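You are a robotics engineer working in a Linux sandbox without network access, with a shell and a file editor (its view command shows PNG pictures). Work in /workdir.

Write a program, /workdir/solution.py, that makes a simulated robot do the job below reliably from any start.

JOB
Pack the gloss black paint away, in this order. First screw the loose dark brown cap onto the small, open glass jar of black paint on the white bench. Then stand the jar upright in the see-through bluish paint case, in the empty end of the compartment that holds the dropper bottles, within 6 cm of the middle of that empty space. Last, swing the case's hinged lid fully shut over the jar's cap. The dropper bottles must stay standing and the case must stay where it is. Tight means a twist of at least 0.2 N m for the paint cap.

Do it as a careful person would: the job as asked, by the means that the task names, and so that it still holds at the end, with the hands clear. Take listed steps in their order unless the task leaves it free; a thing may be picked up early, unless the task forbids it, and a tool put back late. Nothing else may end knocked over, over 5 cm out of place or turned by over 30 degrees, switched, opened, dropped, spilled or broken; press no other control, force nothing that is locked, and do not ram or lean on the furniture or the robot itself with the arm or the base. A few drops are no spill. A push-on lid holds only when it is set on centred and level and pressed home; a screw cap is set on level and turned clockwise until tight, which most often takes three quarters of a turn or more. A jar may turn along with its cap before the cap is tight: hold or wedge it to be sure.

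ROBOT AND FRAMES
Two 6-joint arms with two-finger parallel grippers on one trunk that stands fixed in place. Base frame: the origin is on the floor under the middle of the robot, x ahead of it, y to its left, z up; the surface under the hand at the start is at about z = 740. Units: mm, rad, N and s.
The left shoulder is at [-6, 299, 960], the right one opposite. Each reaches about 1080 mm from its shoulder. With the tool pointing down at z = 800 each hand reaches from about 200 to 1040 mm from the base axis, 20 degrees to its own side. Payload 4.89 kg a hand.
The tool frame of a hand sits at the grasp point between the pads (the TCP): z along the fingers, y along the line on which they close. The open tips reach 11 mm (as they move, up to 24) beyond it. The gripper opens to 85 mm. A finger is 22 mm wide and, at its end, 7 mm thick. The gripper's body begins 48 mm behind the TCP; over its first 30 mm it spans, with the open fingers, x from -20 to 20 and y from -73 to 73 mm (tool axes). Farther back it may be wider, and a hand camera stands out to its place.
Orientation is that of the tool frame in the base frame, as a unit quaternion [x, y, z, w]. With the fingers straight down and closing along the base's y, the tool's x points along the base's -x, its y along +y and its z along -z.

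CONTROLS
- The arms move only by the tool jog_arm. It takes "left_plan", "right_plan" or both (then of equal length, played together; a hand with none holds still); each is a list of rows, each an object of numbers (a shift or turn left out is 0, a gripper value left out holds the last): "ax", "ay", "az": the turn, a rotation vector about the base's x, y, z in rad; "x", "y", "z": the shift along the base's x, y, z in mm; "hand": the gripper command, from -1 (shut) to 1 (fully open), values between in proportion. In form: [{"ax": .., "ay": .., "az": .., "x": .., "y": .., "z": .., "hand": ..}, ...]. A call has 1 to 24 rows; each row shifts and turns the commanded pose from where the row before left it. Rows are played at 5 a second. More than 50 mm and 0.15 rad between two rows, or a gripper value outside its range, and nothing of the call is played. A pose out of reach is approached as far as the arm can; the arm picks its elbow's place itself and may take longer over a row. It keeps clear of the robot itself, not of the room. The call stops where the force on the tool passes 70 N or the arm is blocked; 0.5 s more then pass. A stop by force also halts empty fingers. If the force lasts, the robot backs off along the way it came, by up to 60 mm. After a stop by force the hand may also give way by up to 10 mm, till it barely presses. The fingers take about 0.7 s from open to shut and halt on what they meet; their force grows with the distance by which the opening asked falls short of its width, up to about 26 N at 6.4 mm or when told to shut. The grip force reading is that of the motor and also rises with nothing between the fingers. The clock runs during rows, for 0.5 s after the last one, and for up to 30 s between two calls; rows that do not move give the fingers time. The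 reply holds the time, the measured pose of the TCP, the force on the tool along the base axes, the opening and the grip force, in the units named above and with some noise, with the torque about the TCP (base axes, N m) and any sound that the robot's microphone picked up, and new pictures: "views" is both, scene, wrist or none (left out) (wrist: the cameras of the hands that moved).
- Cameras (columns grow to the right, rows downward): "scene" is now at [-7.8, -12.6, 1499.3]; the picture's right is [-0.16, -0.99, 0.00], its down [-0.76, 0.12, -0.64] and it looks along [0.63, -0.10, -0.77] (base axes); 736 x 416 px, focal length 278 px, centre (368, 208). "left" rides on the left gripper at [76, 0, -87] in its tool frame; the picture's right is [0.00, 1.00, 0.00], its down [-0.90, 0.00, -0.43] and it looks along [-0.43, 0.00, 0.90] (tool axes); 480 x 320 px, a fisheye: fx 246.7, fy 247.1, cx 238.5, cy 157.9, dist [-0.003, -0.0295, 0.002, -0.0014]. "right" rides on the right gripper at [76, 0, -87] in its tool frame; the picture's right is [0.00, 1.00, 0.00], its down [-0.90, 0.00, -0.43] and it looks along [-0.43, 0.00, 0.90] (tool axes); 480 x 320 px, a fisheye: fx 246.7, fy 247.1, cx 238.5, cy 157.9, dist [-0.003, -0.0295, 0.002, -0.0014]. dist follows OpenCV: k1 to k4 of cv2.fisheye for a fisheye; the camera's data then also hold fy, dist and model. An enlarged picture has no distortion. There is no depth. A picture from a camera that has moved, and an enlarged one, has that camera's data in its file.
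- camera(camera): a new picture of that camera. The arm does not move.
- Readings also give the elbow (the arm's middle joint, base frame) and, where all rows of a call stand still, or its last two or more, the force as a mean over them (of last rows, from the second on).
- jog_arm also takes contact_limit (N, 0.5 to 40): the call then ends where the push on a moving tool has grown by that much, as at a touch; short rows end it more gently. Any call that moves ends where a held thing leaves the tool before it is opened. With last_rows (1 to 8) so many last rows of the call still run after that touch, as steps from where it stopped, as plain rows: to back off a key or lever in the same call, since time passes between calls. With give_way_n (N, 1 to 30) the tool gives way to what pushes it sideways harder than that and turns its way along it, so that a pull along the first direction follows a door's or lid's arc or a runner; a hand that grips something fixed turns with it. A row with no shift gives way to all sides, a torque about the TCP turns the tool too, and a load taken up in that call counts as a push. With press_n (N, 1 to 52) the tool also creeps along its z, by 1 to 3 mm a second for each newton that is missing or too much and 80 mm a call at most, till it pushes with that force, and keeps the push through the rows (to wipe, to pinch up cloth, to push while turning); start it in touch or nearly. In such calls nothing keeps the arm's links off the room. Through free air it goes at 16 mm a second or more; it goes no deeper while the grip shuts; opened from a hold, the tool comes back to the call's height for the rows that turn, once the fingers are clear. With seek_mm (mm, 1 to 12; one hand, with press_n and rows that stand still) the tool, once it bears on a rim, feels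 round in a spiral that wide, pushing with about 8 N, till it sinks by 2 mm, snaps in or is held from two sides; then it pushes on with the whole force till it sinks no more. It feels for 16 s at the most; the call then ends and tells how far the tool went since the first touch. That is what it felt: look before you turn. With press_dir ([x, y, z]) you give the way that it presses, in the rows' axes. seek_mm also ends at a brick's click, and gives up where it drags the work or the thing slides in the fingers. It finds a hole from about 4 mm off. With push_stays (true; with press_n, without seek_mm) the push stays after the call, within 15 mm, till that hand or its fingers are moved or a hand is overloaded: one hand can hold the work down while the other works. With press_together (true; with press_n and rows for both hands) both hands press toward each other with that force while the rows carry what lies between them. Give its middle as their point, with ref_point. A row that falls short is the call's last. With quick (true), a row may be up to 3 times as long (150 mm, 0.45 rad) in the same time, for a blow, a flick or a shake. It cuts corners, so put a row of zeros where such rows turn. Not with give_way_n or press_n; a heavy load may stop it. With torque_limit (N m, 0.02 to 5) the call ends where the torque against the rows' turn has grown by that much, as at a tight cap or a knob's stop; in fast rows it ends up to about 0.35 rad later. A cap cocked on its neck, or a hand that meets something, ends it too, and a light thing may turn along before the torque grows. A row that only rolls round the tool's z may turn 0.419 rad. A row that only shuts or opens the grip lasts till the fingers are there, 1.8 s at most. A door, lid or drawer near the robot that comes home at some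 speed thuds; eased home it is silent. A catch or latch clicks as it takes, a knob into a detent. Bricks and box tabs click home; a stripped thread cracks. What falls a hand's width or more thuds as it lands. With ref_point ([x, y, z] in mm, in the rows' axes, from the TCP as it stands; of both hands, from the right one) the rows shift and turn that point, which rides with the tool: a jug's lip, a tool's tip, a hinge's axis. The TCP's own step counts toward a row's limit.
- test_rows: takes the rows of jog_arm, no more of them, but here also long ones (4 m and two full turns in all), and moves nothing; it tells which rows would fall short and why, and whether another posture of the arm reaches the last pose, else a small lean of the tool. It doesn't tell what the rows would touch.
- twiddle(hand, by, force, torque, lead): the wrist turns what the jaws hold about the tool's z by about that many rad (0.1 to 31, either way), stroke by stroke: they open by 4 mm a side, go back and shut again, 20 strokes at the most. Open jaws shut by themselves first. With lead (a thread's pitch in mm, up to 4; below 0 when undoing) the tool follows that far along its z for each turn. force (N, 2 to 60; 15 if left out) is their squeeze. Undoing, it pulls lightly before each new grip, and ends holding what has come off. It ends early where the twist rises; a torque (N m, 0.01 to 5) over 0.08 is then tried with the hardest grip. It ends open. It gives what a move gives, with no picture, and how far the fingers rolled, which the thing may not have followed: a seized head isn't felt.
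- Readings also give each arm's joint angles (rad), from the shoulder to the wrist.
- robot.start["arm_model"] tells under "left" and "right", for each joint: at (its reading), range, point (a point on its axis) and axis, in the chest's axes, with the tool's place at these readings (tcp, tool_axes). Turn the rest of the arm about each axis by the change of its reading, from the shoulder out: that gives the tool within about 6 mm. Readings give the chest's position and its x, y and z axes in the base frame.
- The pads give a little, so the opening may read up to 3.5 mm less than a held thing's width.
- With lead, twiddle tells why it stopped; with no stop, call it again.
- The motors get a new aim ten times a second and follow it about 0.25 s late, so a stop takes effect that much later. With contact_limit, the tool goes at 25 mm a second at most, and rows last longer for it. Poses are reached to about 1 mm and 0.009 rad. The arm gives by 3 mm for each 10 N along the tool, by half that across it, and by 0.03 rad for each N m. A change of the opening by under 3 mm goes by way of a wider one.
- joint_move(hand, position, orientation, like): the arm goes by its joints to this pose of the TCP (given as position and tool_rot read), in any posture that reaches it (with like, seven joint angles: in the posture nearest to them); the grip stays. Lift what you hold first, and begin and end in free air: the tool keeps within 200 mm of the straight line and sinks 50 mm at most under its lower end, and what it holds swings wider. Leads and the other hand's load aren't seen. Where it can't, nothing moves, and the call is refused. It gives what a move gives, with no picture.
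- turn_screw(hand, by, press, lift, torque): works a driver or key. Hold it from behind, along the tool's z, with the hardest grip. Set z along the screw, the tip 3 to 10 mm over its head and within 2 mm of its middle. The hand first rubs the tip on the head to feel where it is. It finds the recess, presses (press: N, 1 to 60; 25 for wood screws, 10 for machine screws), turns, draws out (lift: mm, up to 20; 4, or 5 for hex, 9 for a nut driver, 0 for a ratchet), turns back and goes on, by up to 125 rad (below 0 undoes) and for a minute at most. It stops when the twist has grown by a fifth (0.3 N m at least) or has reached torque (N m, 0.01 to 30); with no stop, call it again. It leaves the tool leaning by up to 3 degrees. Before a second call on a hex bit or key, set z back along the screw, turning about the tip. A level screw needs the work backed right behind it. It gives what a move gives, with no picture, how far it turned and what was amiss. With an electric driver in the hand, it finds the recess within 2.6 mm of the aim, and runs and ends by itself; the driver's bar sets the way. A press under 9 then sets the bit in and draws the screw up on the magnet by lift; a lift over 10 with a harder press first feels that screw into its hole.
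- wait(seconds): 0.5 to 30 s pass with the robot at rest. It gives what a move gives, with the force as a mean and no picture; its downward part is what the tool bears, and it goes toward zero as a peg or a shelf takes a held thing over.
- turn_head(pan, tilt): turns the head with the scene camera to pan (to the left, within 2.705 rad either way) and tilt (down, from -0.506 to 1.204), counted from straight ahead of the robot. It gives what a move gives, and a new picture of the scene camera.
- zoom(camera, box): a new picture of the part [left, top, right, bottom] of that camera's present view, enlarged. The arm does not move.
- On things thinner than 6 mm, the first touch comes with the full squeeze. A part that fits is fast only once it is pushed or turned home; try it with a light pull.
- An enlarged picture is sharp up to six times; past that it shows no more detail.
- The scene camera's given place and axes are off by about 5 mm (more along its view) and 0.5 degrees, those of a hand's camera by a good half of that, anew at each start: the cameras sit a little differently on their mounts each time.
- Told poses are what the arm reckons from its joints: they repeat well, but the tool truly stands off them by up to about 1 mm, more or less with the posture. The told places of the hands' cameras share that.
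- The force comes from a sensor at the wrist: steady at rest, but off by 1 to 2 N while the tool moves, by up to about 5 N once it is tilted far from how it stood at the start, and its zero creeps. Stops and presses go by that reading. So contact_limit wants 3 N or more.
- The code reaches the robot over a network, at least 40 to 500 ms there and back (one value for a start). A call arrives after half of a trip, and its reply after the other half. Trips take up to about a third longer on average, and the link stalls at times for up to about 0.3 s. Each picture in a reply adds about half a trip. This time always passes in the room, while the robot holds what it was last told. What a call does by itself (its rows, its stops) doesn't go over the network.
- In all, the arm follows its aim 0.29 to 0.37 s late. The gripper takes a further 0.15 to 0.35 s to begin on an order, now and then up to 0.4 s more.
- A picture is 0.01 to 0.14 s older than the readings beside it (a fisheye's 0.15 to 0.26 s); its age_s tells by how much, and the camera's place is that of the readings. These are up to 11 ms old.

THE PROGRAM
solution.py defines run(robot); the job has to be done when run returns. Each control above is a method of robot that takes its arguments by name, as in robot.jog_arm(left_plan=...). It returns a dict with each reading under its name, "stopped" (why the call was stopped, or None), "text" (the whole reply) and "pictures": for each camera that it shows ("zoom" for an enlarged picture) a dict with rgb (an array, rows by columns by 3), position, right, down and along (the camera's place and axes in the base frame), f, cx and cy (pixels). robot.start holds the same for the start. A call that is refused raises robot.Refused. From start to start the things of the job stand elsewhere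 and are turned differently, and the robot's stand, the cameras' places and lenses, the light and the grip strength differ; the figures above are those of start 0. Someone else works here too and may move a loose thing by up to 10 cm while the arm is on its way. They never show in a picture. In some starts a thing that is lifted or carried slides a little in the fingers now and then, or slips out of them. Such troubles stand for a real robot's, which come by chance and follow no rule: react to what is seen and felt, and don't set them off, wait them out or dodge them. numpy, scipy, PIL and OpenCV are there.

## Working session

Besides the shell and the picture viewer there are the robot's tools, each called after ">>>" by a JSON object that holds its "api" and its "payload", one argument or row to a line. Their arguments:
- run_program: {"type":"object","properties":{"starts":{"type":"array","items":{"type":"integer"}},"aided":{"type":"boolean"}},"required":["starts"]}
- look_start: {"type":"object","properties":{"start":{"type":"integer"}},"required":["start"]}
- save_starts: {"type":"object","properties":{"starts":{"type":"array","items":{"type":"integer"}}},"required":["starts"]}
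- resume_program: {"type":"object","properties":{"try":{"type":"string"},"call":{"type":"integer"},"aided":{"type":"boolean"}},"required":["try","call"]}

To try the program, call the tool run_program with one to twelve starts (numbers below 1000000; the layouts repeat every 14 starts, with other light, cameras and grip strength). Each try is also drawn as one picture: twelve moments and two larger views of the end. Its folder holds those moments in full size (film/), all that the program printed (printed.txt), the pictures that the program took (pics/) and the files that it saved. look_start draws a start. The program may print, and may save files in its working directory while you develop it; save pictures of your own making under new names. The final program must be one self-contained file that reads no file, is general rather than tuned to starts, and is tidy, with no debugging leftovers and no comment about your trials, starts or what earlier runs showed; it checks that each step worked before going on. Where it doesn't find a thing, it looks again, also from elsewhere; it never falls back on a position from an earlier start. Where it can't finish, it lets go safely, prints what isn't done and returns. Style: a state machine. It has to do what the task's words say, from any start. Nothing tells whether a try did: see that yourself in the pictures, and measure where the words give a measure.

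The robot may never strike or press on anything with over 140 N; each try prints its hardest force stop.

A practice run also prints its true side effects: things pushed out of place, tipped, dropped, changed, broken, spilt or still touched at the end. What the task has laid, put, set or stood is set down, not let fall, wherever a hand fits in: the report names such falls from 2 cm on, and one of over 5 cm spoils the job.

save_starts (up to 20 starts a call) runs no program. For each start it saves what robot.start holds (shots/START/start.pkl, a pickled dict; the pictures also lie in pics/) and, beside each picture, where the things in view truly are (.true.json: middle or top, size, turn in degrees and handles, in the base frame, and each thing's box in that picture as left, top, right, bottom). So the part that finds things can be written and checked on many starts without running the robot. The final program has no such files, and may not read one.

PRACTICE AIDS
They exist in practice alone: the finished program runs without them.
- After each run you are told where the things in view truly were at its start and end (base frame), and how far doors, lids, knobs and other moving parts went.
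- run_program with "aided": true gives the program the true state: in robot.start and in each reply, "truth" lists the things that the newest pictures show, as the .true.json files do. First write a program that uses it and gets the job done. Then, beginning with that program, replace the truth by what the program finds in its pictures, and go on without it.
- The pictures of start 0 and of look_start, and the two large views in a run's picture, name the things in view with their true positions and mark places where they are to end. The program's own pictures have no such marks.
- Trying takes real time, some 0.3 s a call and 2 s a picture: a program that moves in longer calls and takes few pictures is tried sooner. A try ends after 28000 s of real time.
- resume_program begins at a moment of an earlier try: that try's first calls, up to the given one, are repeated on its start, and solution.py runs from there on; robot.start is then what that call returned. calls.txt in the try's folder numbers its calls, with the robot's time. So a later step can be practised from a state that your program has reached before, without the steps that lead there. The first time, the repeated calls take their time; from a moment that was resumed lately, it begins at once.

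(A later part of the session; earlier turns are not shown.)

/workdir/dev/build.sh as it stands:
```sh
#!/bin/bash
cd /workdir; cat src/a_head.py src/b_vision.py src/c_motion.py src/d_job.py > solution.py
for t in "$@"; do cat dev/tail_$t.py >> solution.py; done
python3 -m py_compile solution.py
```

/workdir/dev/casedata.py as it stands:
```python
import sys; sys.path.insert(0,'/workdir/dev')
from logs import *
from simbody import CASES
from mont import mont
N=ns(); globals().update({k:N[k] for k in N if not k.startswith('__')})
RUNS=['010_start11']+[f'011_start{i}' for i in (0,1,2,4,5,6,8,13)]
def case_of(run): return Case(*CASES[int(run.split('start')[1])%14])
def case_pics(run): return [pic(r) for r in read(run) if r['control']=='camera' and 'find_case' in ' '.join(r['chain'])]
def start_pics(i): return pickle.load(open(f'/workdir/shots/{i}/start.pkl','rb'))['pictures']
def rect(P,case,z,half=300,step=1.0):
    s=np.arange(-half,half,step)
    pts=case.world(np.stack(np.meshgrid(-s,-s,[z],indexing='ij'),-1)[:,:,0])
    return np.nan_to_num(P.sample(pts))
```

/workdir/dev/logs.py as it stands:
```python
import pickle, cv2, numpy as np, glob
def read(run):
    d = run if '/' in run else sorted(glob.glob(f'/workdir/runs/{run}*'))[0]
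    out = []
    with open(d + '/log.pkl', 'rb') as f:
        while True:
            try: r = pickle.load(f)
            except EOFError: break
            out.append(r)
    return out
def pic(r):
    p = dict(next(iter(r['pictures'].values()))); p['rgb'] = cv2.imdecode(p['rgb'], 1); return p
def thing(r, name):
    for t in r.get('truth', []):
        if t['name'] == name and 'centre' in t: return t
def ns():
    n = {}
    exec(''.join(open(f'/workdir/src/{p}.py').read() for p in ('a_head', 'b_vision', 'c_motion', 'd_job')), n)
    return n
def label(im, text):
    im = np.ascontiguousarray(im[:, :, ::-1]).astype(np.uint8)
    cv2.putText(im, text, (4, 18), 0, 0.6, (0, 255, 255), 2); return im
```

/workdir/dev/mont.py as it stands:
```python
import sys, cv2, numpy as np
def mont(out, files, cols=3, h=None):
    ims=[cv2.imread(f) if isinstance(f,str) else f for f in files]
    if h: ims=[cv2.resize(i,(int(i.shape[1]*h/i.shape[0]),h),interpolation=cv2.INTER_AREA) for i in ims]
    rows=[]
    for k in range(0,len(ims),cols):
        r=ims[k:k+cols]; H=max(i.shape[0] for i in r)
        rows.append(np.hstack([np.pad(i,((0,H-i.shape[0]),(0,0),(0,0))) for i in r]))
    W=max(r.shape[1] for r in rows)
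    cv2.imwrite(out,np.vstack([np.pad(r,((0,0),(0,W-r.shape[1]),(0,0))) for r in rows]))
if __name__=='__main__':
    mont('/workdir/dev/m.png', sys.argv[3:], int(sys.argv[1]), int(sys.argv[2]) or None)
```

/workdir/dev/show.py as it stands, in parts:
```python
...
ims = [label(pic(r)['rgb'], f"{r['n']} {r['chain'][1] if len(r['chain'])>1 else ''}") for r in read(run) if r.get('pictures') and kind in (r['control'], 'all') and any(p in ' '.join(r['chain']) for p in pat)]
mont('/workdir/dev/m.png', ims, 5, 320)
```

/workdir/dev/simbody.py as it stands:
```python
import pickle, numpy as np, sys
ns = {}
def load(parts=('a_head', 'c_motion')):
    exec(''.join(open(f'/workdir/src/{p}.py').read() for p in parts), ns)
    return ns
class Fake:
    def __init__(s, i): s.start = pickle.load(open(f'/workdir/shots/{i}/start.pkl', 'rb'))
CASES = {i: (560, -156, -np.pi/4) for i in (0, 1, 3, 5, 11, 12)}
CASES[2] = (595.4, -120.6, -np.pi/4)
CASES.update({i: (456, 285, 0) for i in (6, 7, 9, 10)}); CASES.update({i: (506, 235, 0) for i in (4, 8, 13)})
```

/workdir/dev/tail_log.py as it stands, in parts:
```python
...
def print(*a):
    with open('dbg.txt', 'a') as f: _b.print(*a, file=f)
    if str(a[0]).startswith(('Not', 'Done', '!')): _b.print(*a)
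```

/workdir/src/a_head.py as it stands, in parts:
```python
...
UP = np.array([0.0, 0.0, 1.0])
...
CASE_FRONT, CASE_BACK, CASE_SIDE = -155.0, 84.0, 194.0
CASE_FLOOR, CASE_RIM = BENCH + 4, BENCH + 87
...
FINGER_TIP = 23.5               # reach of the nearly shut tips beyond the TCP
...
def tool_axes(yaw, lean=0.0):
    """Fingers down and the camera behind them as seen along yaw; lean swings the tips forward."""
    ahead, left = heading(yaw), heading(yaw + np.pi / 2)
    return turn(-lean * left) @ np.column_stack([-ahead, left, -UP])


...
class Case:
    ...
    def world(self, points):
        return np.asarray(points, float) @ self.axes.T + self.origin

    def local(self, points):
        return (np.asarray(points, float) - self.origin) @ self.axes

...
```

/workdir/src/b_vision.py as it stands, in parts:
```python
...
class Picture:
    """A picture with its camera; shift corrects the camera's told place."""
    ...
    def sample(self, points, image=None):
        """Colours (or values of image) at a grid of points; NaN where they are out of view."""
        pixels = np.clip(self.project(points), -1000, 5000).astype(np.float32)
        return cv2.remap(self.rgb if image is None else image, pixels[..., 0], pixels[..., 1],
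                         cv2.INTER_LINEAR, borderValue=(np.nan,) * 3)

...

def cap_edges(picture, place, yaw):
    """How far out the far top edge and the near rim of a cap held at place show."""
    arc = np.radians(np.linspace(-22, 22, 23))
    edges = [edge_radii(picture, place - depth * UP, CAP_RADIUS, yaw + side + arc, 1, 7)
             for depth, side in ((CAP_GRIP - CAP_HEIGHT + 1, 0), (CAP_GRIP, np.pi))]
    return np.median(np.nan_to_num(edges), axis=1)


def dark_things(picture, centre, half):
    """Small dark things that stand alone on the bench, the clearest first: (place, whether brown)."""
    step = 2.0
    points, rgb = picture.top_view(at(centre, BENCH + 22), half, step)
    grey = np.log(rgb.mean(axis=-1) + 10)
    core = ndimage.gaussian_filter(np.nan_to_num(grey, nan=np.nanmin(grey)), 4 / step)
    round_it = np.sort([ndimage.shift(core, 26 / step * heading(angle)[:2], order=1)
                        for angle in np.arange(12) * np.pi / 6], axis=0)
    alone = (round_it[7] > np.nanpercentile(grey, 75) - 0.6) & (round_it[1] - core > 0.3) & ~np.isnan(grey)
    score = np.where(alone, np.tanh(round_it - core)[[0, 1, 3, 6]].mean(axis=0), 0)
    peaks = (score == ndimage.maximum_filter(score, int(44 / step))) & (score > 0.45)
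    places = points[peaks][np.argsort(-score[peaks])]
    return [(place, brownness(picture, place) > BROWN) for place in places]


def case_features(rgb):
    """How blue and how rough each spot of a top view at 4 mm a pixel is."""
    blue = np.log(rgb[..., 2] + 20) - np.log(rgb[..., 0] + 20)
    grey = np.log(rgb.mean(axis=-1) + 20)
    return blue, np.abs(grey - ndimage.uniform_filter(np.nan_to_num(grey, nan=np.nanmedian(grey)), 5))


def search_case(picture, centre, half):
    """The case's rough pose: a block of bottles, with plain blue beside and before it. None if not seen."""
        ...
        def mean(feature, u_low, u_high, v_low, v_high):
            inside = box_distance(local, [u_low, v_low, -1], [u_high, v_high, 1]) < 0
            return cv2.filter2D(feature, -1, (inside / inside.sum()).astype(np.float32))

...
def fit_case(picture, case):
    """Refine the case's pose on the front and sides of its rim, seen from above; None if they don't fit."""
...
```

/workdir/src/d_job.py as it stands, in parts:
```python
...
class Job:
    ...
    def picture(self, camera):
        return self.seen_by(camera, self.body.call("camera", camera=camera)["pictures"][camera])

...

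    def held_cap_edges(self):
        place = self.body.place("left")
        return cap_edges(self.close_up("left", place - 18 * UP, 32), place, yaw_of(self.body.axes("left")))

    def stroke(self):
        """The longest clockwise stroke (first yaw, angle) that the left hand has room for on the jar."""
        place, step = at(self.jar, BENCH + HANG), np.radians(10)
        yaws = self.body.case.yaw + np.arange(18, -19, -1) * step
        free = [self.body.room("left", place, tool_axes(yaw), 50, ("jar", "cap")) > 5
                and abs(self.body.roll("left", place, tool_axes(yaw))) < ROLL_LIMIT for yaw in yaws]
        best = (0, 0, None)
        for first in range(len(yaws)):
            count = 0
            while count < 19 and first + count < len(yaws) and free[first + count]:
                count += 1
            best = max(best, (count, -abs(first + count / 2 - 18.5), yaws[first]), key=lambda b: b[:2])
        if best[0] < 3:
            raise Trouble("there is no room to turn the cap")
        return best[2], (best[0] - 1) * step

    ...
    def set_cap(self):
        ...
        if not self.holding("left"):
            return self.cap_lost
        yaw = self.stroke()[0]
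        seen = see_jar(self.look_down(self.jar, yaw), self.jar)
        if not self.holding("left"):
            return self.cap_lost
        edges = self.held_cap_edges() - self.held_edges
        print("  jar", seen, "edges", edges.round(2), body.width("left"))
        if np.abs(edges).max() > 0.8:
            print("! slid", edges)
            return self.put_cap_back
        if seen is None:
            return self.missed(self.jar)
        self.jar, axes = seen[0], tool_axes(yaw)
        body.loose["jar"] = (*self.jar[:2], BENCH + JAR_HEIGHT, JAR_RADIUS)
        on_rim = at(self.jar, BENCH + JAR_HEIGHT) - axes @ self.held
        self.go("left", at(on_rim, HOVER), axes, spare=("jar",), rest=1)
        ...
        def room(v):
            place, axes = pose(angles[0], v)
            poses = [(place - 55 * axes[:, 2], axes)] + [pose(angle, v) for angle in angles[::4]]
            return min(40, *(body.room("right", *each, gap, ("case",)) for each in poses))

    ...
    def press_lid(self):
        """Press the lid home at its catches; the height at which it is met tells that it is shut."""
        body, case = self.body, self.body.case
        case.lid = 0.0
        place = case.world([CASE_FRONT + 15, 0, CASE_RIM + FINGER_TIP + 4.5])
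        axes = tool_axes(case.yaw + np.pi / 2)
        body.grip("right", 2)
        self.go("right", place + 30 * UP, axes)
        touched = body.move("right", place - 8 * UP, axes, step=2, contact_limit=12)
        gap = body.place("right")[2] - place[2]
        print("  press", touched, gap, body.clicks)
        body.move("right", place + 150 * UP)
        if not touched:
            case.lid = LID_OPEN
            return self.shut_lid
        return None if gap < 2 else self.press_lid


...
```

```bash
cd /workdir && for s in 16 20 22; do echo "== $s"; cut -c1-200 runs/012_start$s/dbg.txt; done
```

```text
== 16
find_case 0.0
  case score 0.225
measure_case 3.2
  case score 0.212
  rim 1.0 1.0 1.0 -0.9
  free 78.0 190.0
  case [ 591.1 -122.5    0. ] -0.788 [686.1 -28.1 744. ]
survey 10.5
  things [([-10.0, 471.0], True), ([-159.0, 494.0], False), ([113.0, 560.0], False)]
measure_jar 16.5
  shift [-3.29  2.44  5.64]
  rim 1.0 1.0 1.0 -4.0
  jar [830.85 339.67 765.34] case [ 595.5 -123.7    0. ] -0.788
take_cap 23.2
  cap (array([926.14716569, 220.46915686, 756.        ]), np.float64(1.0039165138361434))
  at [926.8 220.9 766.5] 32.9
  edges [14.95 17.85]
set_cap 40.5
  jar (array([830.84224075, 339.95682553, 771.        ]), np.float64(0.9979483860814359)) edges [-0.2 -0.3] 32.9
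  edges [-0.4 -0.2] 32.9
  aim [831.39 340.5  813.5 ] [831.  340.1 817.6]
  touch stopped in row 10 (left hand): the force on the tool changed by as much as was asked; the commanded pose now lies on the row's line, as far along as the tool got [831.8 339.9 802.8] 32.9
screw_cap 53.4
  stroke 3.14 None [831.5 339.8 800.7] [0.08, 0.16, 0.04] 32.9
  stroke 3.14 None [832.7 339.4 799.1] [0.01, 0.01, 0.05] 32.9
  sunk 3.699999999999932 [2.2 2.8]
tighten 70.0
  edges [2.9  2.45] 32.9
  edges [3.45 2.25] 32.9
  hold 33.3
  twist 0.33 0.32 [0.0, -0.01, -0.37] 32.9 33.3
stand_jar 108.6
  down stopped in row 11 (left hand): the force on the tool changed by as much as was asked; the commanded pose now lies on the row's line, as far along as the tool got [690.1 -29.4 802.7]
  stands (array([689.56495232, -29.58484928, 793.        ]), np.float64(1.006661855229455))
shut_lid 120.6
  v -70 40
  on None
  swing None [-1.3, 1.9, -1.5]
  out click
press_lid 145.6
  press stopped in row 20 (right hand): the force on the tool changed by as much as was asked; the commanded pose now lies on the row's line, as far along as the tool got 1.2999999999999545 1
Done: the capped jar stands in the shut case.
== 20
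find_case 0.0
  case score 0.232
measure_case 4.3
  case score 0.211
  rim 0.96 0.94 1.0 -5.2
  free 74.0 190.0
  case [442.6 280.8   0. ] 0.001 [442.4 412.8 744. ]
survey 10.9
  things [([4.0, 472.0], True), ([10.0, 268.0], False)]
measure_jar 16.7
  shift [ 2.04  3.25 -1.94]
  rim 0.91 1.0 1.0 -4.2
  jar [448.47 554.3  772.92] case [441.  284.3   0. ] 0.002
take_cap 23.9
  cap (array([450.68008783, 760.29729628, 756.        ]), np.float64(1.0060535868824967))
  at [450.9 760.5 766. ] 32.8
  edges [16.15 16.95]
set_cap 38.0
  jar (array([448.58513955, 554.32407579, 771.        ]), np.float64(0.9991720163172715)) edges [-0.6  0. ] 32.8
  edges [0.1  0.75] 32.8
  aim [448.58 554.53 813.  ] [448.4 554.5 815.8]
  touch stopped in row 10 (left hand): the force on the tool changed by as much as was asked; the commanded pose now lies on the row's line, as far along as the tool got [448.4 554.5 802. ] 32.8
screw_cap 47.6
  stroke 3.14 None [448.5 554.3 799.9] [-0.08, 0.11, 0.02] 32.8
  stroke 3.14 None [449.4 554.5 798.3] [-0.03, -0.02, 0.07] 32.8
  sunk 3.5 [1.2  4.05]
tighten 63.5
  edges [1.6  3.75] 32.8
  edges [0.8 4.2] 32.8
  hold 33.2
  twist 0.3 0.27 [-0.17, 0.16, -0.39] 32.8 33.2
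stand_jar 97.7
  down stopped in row 11 (left hand): the force on the tool changed by as much as was asked; the commanded pose now lies on the row's line, as far along as the tool got [440.4 416.2 802.5]
  stands (array([440.737867  , 415.88288041, 793.        ]), np.float64(1.0079140026289006))
shut_lid 110.1
  v -160 40
  on None
  swing None [1.4, 1.2, 1.3]
  out None
press_lid 135.1
Not done: shut the lid (the right hand did not get there: no free way).
== 22
find_case 0.0
  case score 0.254
measure_case 4.0
  case score 0.211
  rim 1.0 0.94 0.94 -5.2
  free 74.0 190.0
  case [495.  233.3   0. ] -0.0 [495.1 365.3 744. ]
survey 12.6
  things [([4.0, 472.0], True), ([-82.0, 522.0], False)]
measure_jar 18.5
  shift [ 5.06  0.61 -2.49]
  rim 1.0 0.94 0.94 -3.9
  jar [406.18 756.27 773.46] case [489.9 234.5   0. ] -0.0
take_cap 25.4
  cap (array([499.43022237, 710.02525304, 756.        ]), np.float64(1.0043524082693205))
  at [499.6 710.  766.8] 32.8
  edges [15.75 17.05]
set_cap 37.8
  jar (array([406.3274321, 756.1986985, 771.       ]), np.float64(0.997960333930775)) edges [ 0.55 -0.9 ] 32.8
! slid [ 0.55 -0.9 ]
put_cap_back 40.0
  down stopped in row 11 (left hand): the force on the tool changed by as much as was asked; the commanded pose now lies on the row's line, as far along as the tool got [499.8 709.7 766.8]
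take_cap 50.1
  cap (array([498.78196454, 710.25317112, 756.        ]), np.float64(1.0037189902268617))
  at [499.1 710.1 766.5] 32.8
  edges [16.2  16.85]
set_cap 67.3
  jar (array([406.417665  , 756.31319746, 771.        ]), np.float64(0.9994172158197995)) edges [-0.3  -0.25] 32.8
  edges [-0.5   1.65] 32.8
  aim [406.42 756.16 813.5 ] [406.6 755.9 817.2]
  touch stopped in row 10 (left hand): the force on the tool changed by as much as was asked; the commanded pose now lies on the row's line, as far along as the tool got [406.8 756.4 802.8] 32.8
screw_cap 75.8
  stroke 3.14 None [407.3 756.4 800.8] [0.03, 0.02, 0.03] 32.8
  stroke 3.14 None [407.2 756.5 799.4] [0.01, 0.02, 0.07] 32.8
  sunk 3.2999999999999545 [0.05 4.95]
tighten 91.6
  edges [0.3  4.75] 32.8
  edges [0.45 4.6 ] 32.8
  hold 33.2
  twist 0.3 0.26 [-0.19, 0.11, -0.18] 32.8 33.2
stand_jar 126.5
  down stopped in row 11 (left hand): the force on the tool changed by as much as was asked; the commanded pose now lies on the row's line, as far along as the tool got [490.7 366.7 803.5]
  stands (array([489.400107  , 367.01134906, 793.        ]), np.float64(1.009024197598642))
shut_lid 138.9
  v -100 40
  on None
  swing None [0.5, 0.8, 1.2]
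  out None
press_lid 164.2
  press stopped in row 21 (right hand): the force on the tool changed by as much as was asked; the commanded pose now lies on the row's line, as far along as the tool got 0.6000000000000227 1
Done: the capped jar stands in the shut case.
```

```bash
cd /workdir && python3 - <<'E'
import sys; sys.path.insert(0,'dev')
from casedata import *
ims=[]
import matplotlib; matplotlib.use('Agg'); import matplotlib.pyplot as plt
fig,ax=plt.subplots(2,3,figsize=(18,10))
for k,run in enumerate(['012_start16','012_start20','012_start22']):
    c=case_of(run); P=Picture(pic([r for r in read(run) if r['control']=='camera' and 'measure_case' in r['chain']][0]))
    print(c.local(P.place))
    im=rect(P,c,827,230,0.5); ax[0,k].imshow(im.astype(np.uint8),extent=[230,-230,-230,230])
    u=np.arange(-200,110,0.5); pts=c.world(np.stack(np.meshgrid(u,np.arange(100,170,2.),[827]),-1)[:,:,0]); rgb=np.nanmean(P.sample(pts),0)
    ax[1,k].plot(u,np.log(rgb[:,2]+20)-np.log(rgb[:,0]+20)); ax[1,k].plot(u,rgb.mean(-1)/255); ax[1,k].grid()
plt.tight_layout(); plt.savefig('dev/m.png',dpi=90)
E
```

```text
Traceback (most recent call last):
  File "<stdin>", line 4, in <module>
ModuleNotFoundError: No module named 'matplotlib'
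```

View /workdir/dev/m.png

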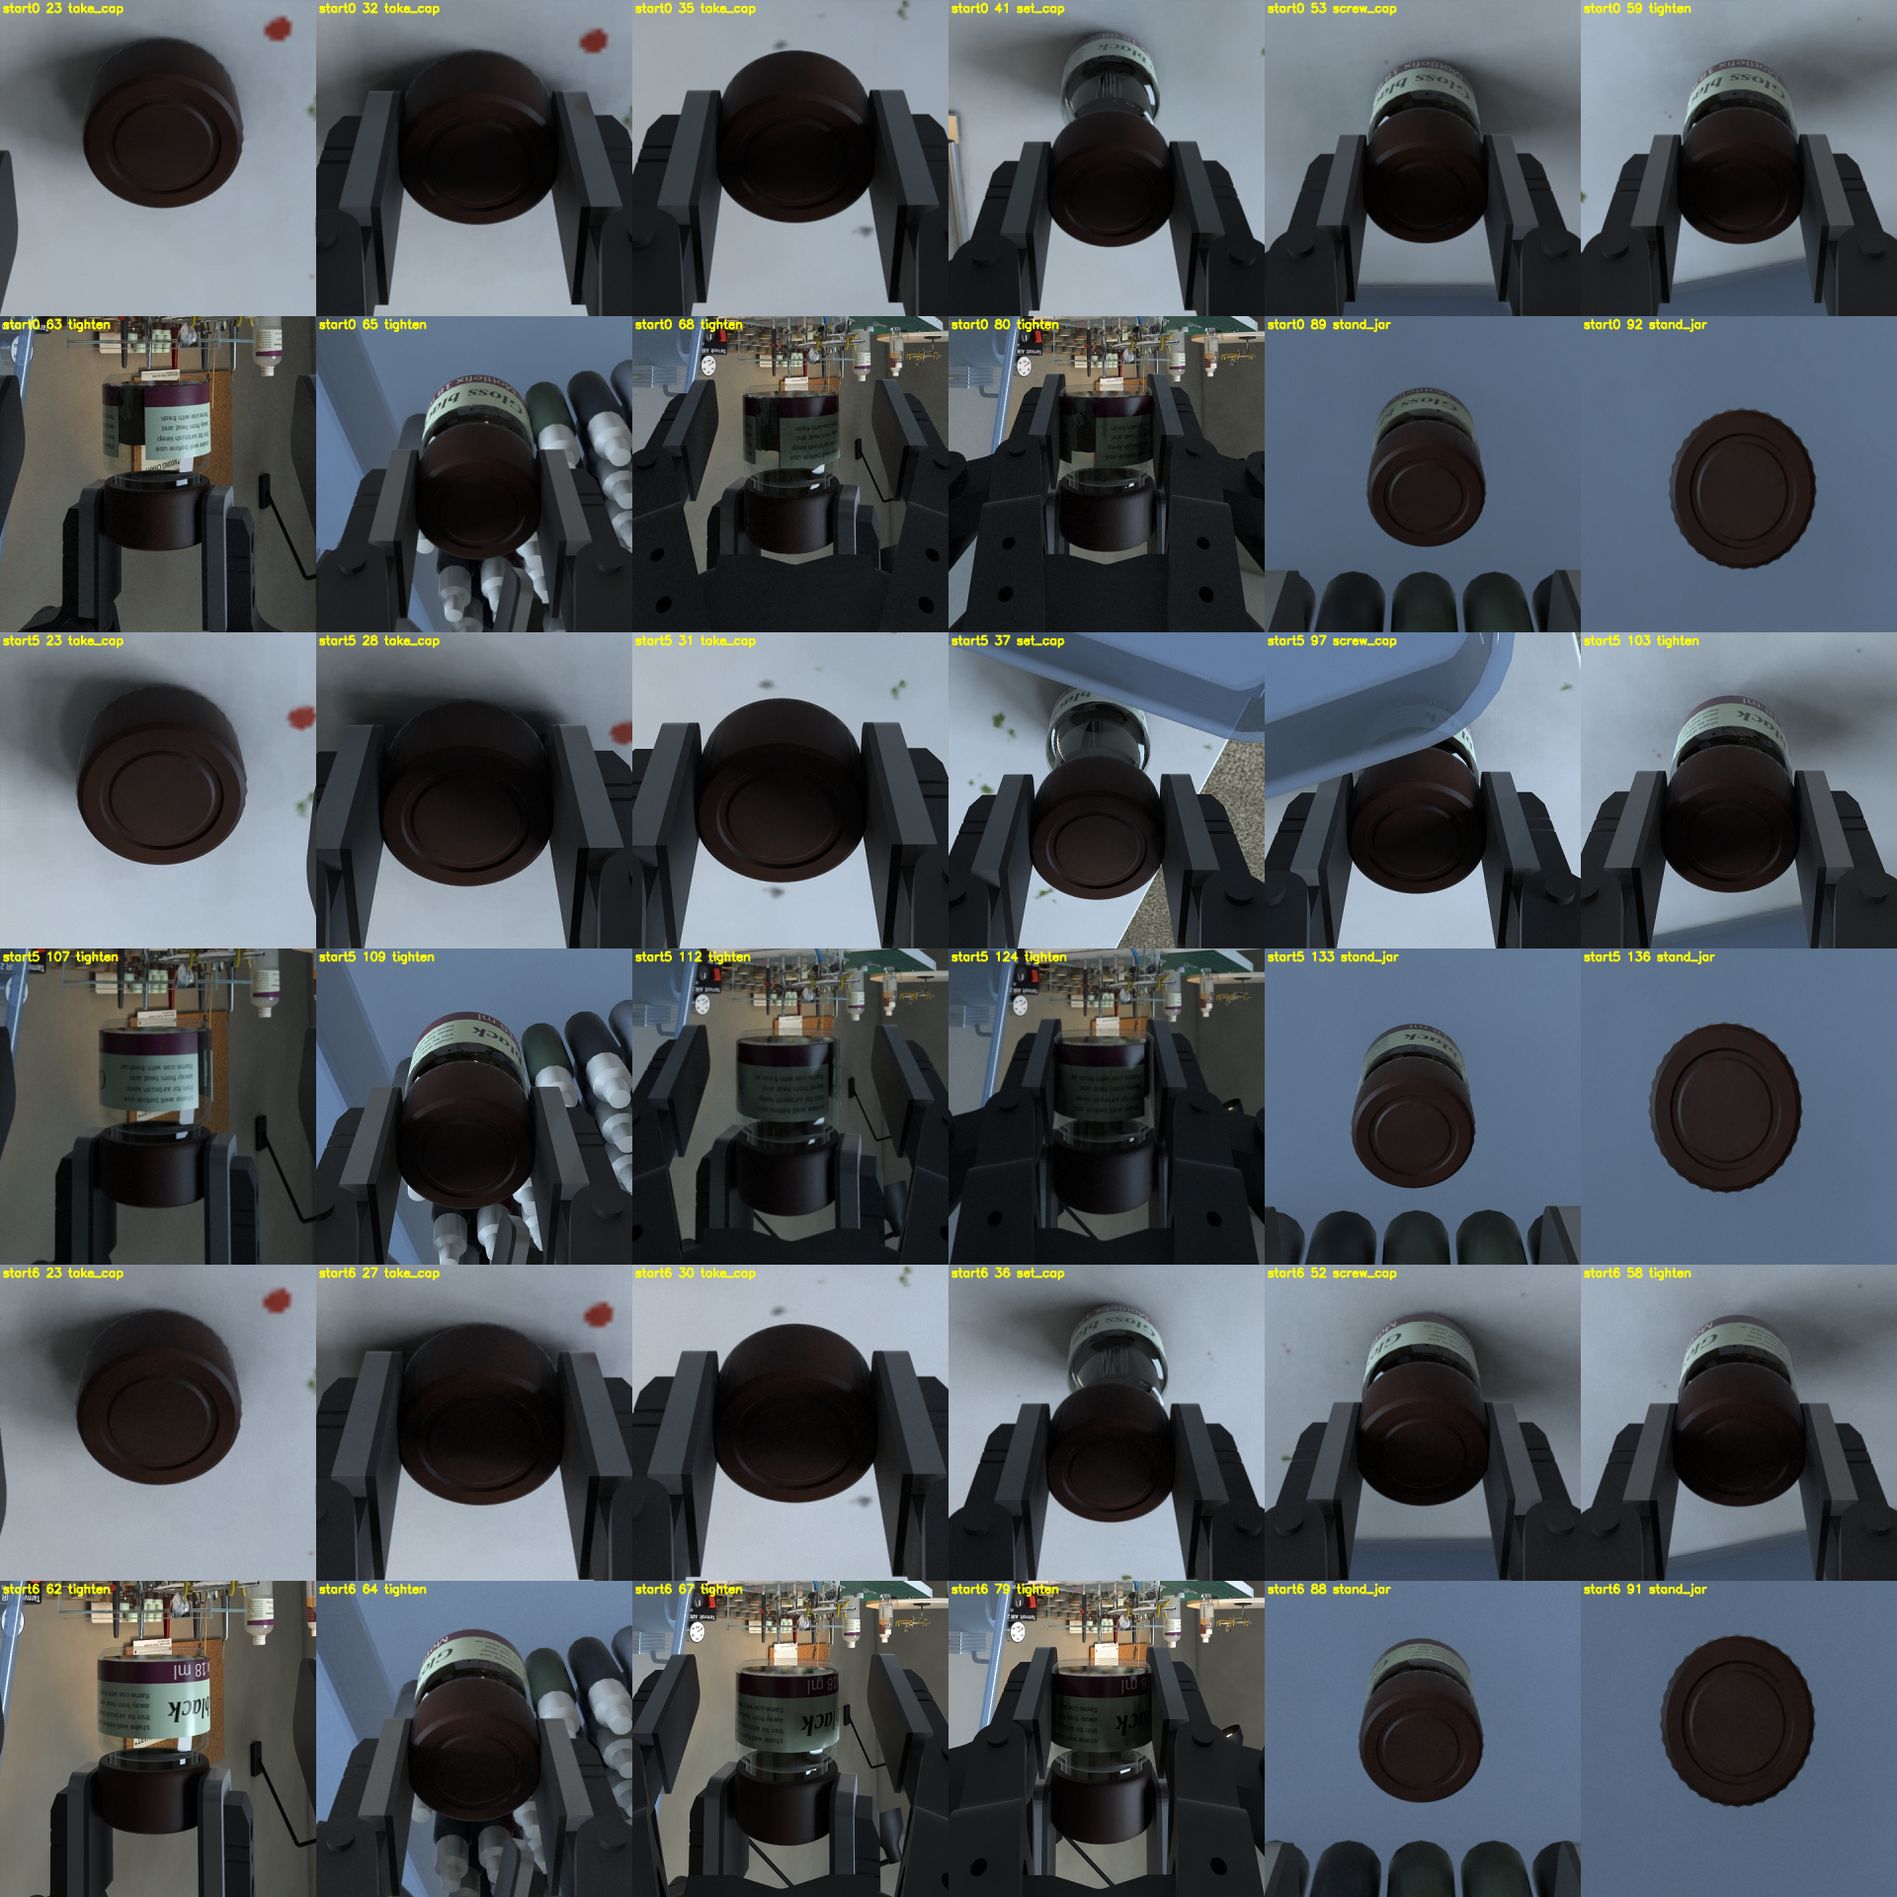

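```bash
cd /workdir && python3 - <<'E'
import sys; sys.path.insert(0,'dev')
from casedata import *
np.set_printoptions(linewidth=220,suppress=True,precision=2)
ims=[]
for k,run in enumerate(['012_start16','012_start20','012_start22']):
    c=case_of(run); P=Picture(pic([r for r in read(run) if r['control']=='camera' and 'measure_case' in r['chain']][0]))
    print(c.local(P.place))
    ims.append(label(rect(P,c,827,230,0.8),run))
    u=np.arange(-190,-130,3.); pts=c.world(np.stack(np.meshgrid(u,np.arange(100,170,2.),[827]),-1)[:,:,0]); rgb=np.nanmean(P.sample(pts),0)
    print(u); print(np.log(rgb[:,2]+20)-np.log(rgb[:,0]+20)); print(rgb.mean(-1).round())
mont('dev/m.png',ims,3)
E
```

```text
[-132.3     9.83 1173.5 ]
[-190. -187. -184. -181. -178. -175. -172. -169. -166. -163. -160. -157. -154. -151. -148. -145. -142. -139. -136. -133.]
[0.01 0.01 0.01 0.01 0.01 0.04 0.15 0.23 0.26 0.26 0.27 0.36 0.51 0.49 0.51 0.52 0.52 0.53 0.52 0.53]
[114. 114. 111. 111. 112. 114. 160. 208. 206. 205. 206. 169. 110. 126. 125. 125. 125. 128. 138. 138.]
[-136.    16.2 1174.3]
[-190. -187. -184. -181. -178. -175. -172. -169. -166. -163. -160. -157. -154. -151. -148. -145. -142. -139. -136. -133.]
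[-0.15 -0.15 -0.15 -0.16 -0.16 -0.16 -0.15 -0.05  0.08  0.11  0.11  0.11  0.14  0.23  0.3   0.34  0.35  0.35  0.36  0.36]
[102. 103. 102. 103. 105. 109. 109. 123. 148. 143. 143. 145. 147. 123. 107. 112. 112. 112. 114. 120.]
[-137.9    8.4 1174.2]
[-190. -187. -184. -181. -178. -175. -172. -169. -166. -163. -160. -157. -154. -151. -148. -145. -142. -139. -136. -133.]
[-0.13 -0.14 -0.14 -0.13 -0.14 -0.14 -0.14 -0.12 -0.01  0.1   0.11  0.12  0.12  0.14  0.23  0.33  0.36  0.37  0.37  0.38]
[121. 121. 119. 121. 123. 128. 128. 132. 147. 176. 172. 173. 173. 175. 157. 123. 135. 136. 135. 134.]
```

View /workdir/dev/m.png

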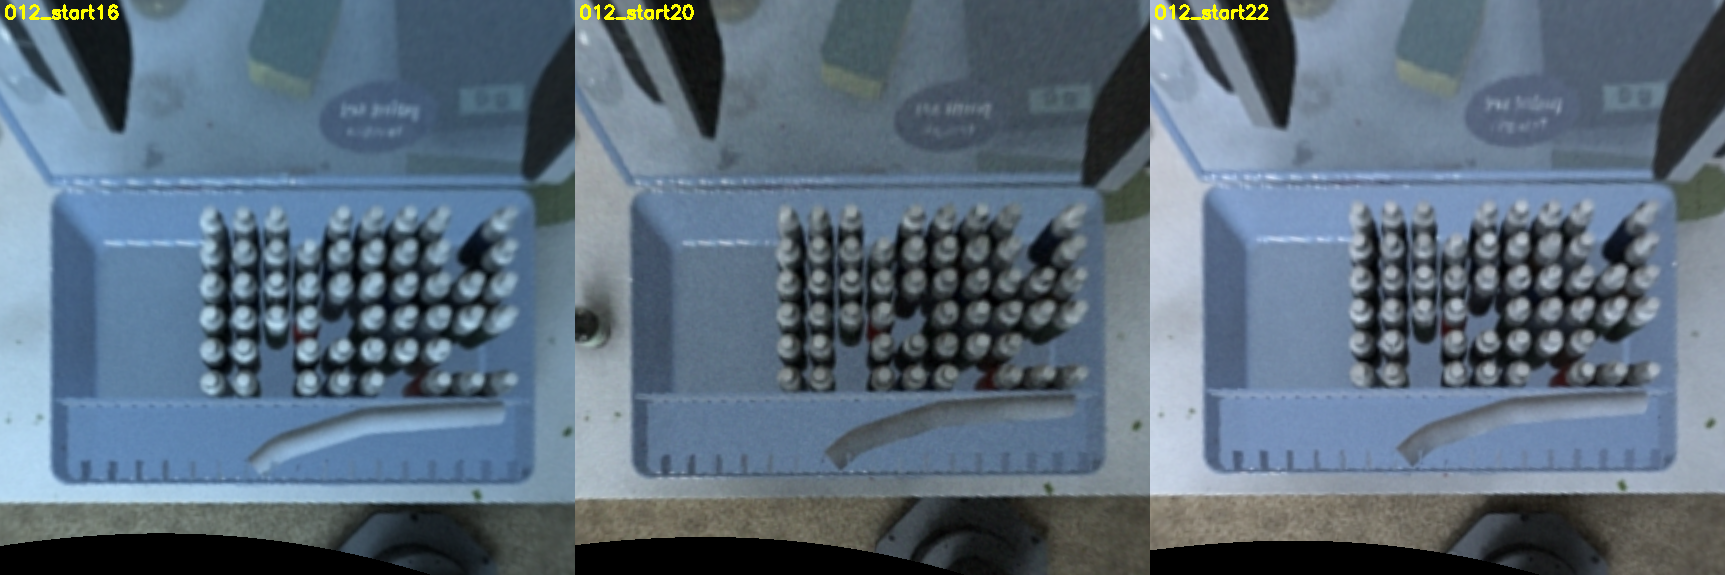

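```bash
cd /workdir && python3 - <<'E'
s=open('src/b_vision.py').read()
s=s.replace('''        blue = np.log(rgb[..., 2] + 20) - np.log(rgb[..., 0] + 20)
        fall = np.nan_to_num(-ndimage.gaussian_filter1d(blue, 2.5, order=1, truncate=3))[:, 8:-8]''','''        dark_blue = np.log(rgb[..., 2] + 20) - 2 * np.log(rgb[..., 0] + 20)
        fall = np.nan_to_num(-ndimage.gaussian_filter1d(dark_blue, 2.5, order=1, truncate=3))[:, 8:-8]''')
a=s.index('def cap_edges'); b=s.index('def dark_things')
s=s[:a]+'''def cap_edges(picture):
    """The rows of a hand camera's picture at which the held cap begins and ends."""
    column, row = int(picture.data["cx"]), int(picture.data["cy"])
    strip = picture.rgb[row - 10:row + 100, column - 7:column + 9].mean(axis=(1, 2))
    slope = ndimage.gaussian_filter1d(ndimage.zoom(np.log(strip + 25), 10), 8, order=1)
    return np.array([np.argmin(slope[:450]), 600 + np.argmax(slope[600:])]) / 10 + row - 10


'''+s[b:]
open('src/b_vision.py','w').write(s)
E
python3 - <<'E'
import sys; sys.path.insert(0,'/workdir/dev')
from casedata import *
np.set_printoptions(linewidth=220,suppress=True,precision=2)
for k,run in enumerate(['012_start16','012_start20','012_start22']):
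    c=case_of(run); L=read(run); P=Picture(pic([r for r in L if r['control']=='camera' and 'measure_case' in r['chain']][0]))
    f=fit_case(P,search_case(P,c.origin,300)); print(c.local(f.origin), f.yaw-c.yaw)
    for r in L:
        if r['control']=='camera' and ('held_cap_edges' in r['chain'] or 'set_cap' in r['chain']): print('   ',r['chain'][1:3],cap_edges(Picture(pic(r))))
for run in RUNS:
    print(run,[cap_edges(Picture(pic(r))).tolist() for r in read(run) if r['control']=='camera' and r['chain'][1] in('take_cap','set_cap') and 32<r['reading']['left_width']<34])
E
```

```text
  case score 0.212
  rim 1.0 0.94 1.0 -0.7
[-1.62 -4.55  0.  ] -0.0029974187682121345
    ['take_cap', 'held_cap_edges'] [165.2 234.6]
    ['set_cap', 'look_down'] [165.4 234.5]
    ['set_cap', 'held_cap_edges'] [165.4 234.4]
    ['set_cap', 'held_cap_edges'] [165.9 234.5]
    ['screw_cap', 'held_cap_edges'] [161.5 240. ]
    ['tighten', 'held_cap_edges'] [161.4 240.2]
    ['tighten', 'held_cap_edges'] [161.4 240. ]
  case score 0.21
  rim 1.0 0.94 1.0 -4.9
[ 4.55 -4.11  0.  ] 0.004777404164906535
    ['take_cap', 'held_cap_edges'] [169.2 233.8]
    ['set_cap', 'look_down'] [169.5 233.8]
    ['set_cap', 'held_cap_edges'] [169.5 233.9]
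    ['set_cap', 'held_cap_edges'] [169.  233.8]
    ['screw_cap', 'held_cap_edges'] [163.4 236.7]
    ['tighten', 'held_cap_edges'] [163.4 236.9]
    ['tighten', 'held_cap_edges'] [163.3 237.9]
  case score 0.214
  rim 1.0 0.88 1.0 -5.0
[ 7.55 -1.81  0.  ] 0.001971465177809272
    ['take_cap', 'held_cap_edges'] [175.6 239. ]
    ['set_cap', 'look_down'] [175.7 239. ]
    ['set_cap', 'held_cap_edges'] [175.7 239. ]
    ['take_cap', 'held_cap_edges'] [174.4 238.1]
    ['set_cap', 'look_down'] [174.6 238. ]
    ['set_cap', 'held_cap_edges'] [174.6 238. ]
    ['set_cap', 'held_cap_edges'] [148.4 238. ]
    ['screw_cap', 'held_cap_edges'] [165.  238.1]
    ['tighten', 'held_cap_edges'] [164.8 238.2]
    ['tighten', 'held_cap_edges'] [164.8 238.7]
010_start11 [[171.5, 233.5], [171.6, 233.4], [171.7, 233.4], [148.1, 233.4]]
011_start0 [[171.5, 234.4], [171.6, 234.3], [171.6, 234.3], [171.7, 234.3]]
011_start1 [[170.1, 235.6], [170.2, 235.6], [170.2, 235.6], [148.0, 235.5]]
011_start2 [[170.1, 237.4], [170.3, 237.3], [170.3, 237.3], [171.1, 237.3]]
011_start4 [[173.1, 239.0], [173.4, 238.9], [173.4, 238.9], [149.6, 238.9]]
011_start5 [[172.8, 240.7], [172.9, 240.6], [173.0, 240.8], [173.0, 240.6]]
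011_start6 [[177.0, 241.8], [177.2, 241.7], [177.3, 241.7], [152.4, 241.8]]
011_start8 [[172.5, 238.8], [172.6, 238.7], [172.6, 238.7], [148.7, 238.7]]
011_start13 [[165.3, 229.7], [165.6, 229.7], [165.9, 229.9], [165.5, 229.9]]
```

```bash
cd /workdir && python3 - <<'E'
s=open('src/d_job.py').read()
a=s.index('    def held_cap_edges'); b=s.index('    def stroke')
s=s[:a]+'''    def held_cap_edges(self):
        return cap_edges(self.picture("left"))

'''+s[b:]
s=s.replace("if np.abs(edges).max() > 0.8:","if np.abs(edges).max() > 1.2:")
s=s.replace('''        place = case.world([CASE_FRONT + 15, 0, CASE_RIM + FINGER_TIP + 4.5])
        axes = tool_axes(case.yaw + np.pi / 2)
''','''        axes = tool_axes(case.yaw + np.pi / 2)
        places = case.world([(CASE_FRONT + 15, v, CASE_RIM + FINGER_TIP + 4.5) for v in (0, -50, -100, -150)])
        place = max(places, key=lambda place: min(40, *(body.room("right", place + z * UP, axes, 2, ("case",))
                                                       for z in (0, 150))))
''')
open('src/d_job.py','w').write(s)
E
dev/build.sh log
```

```text
(no output)
```

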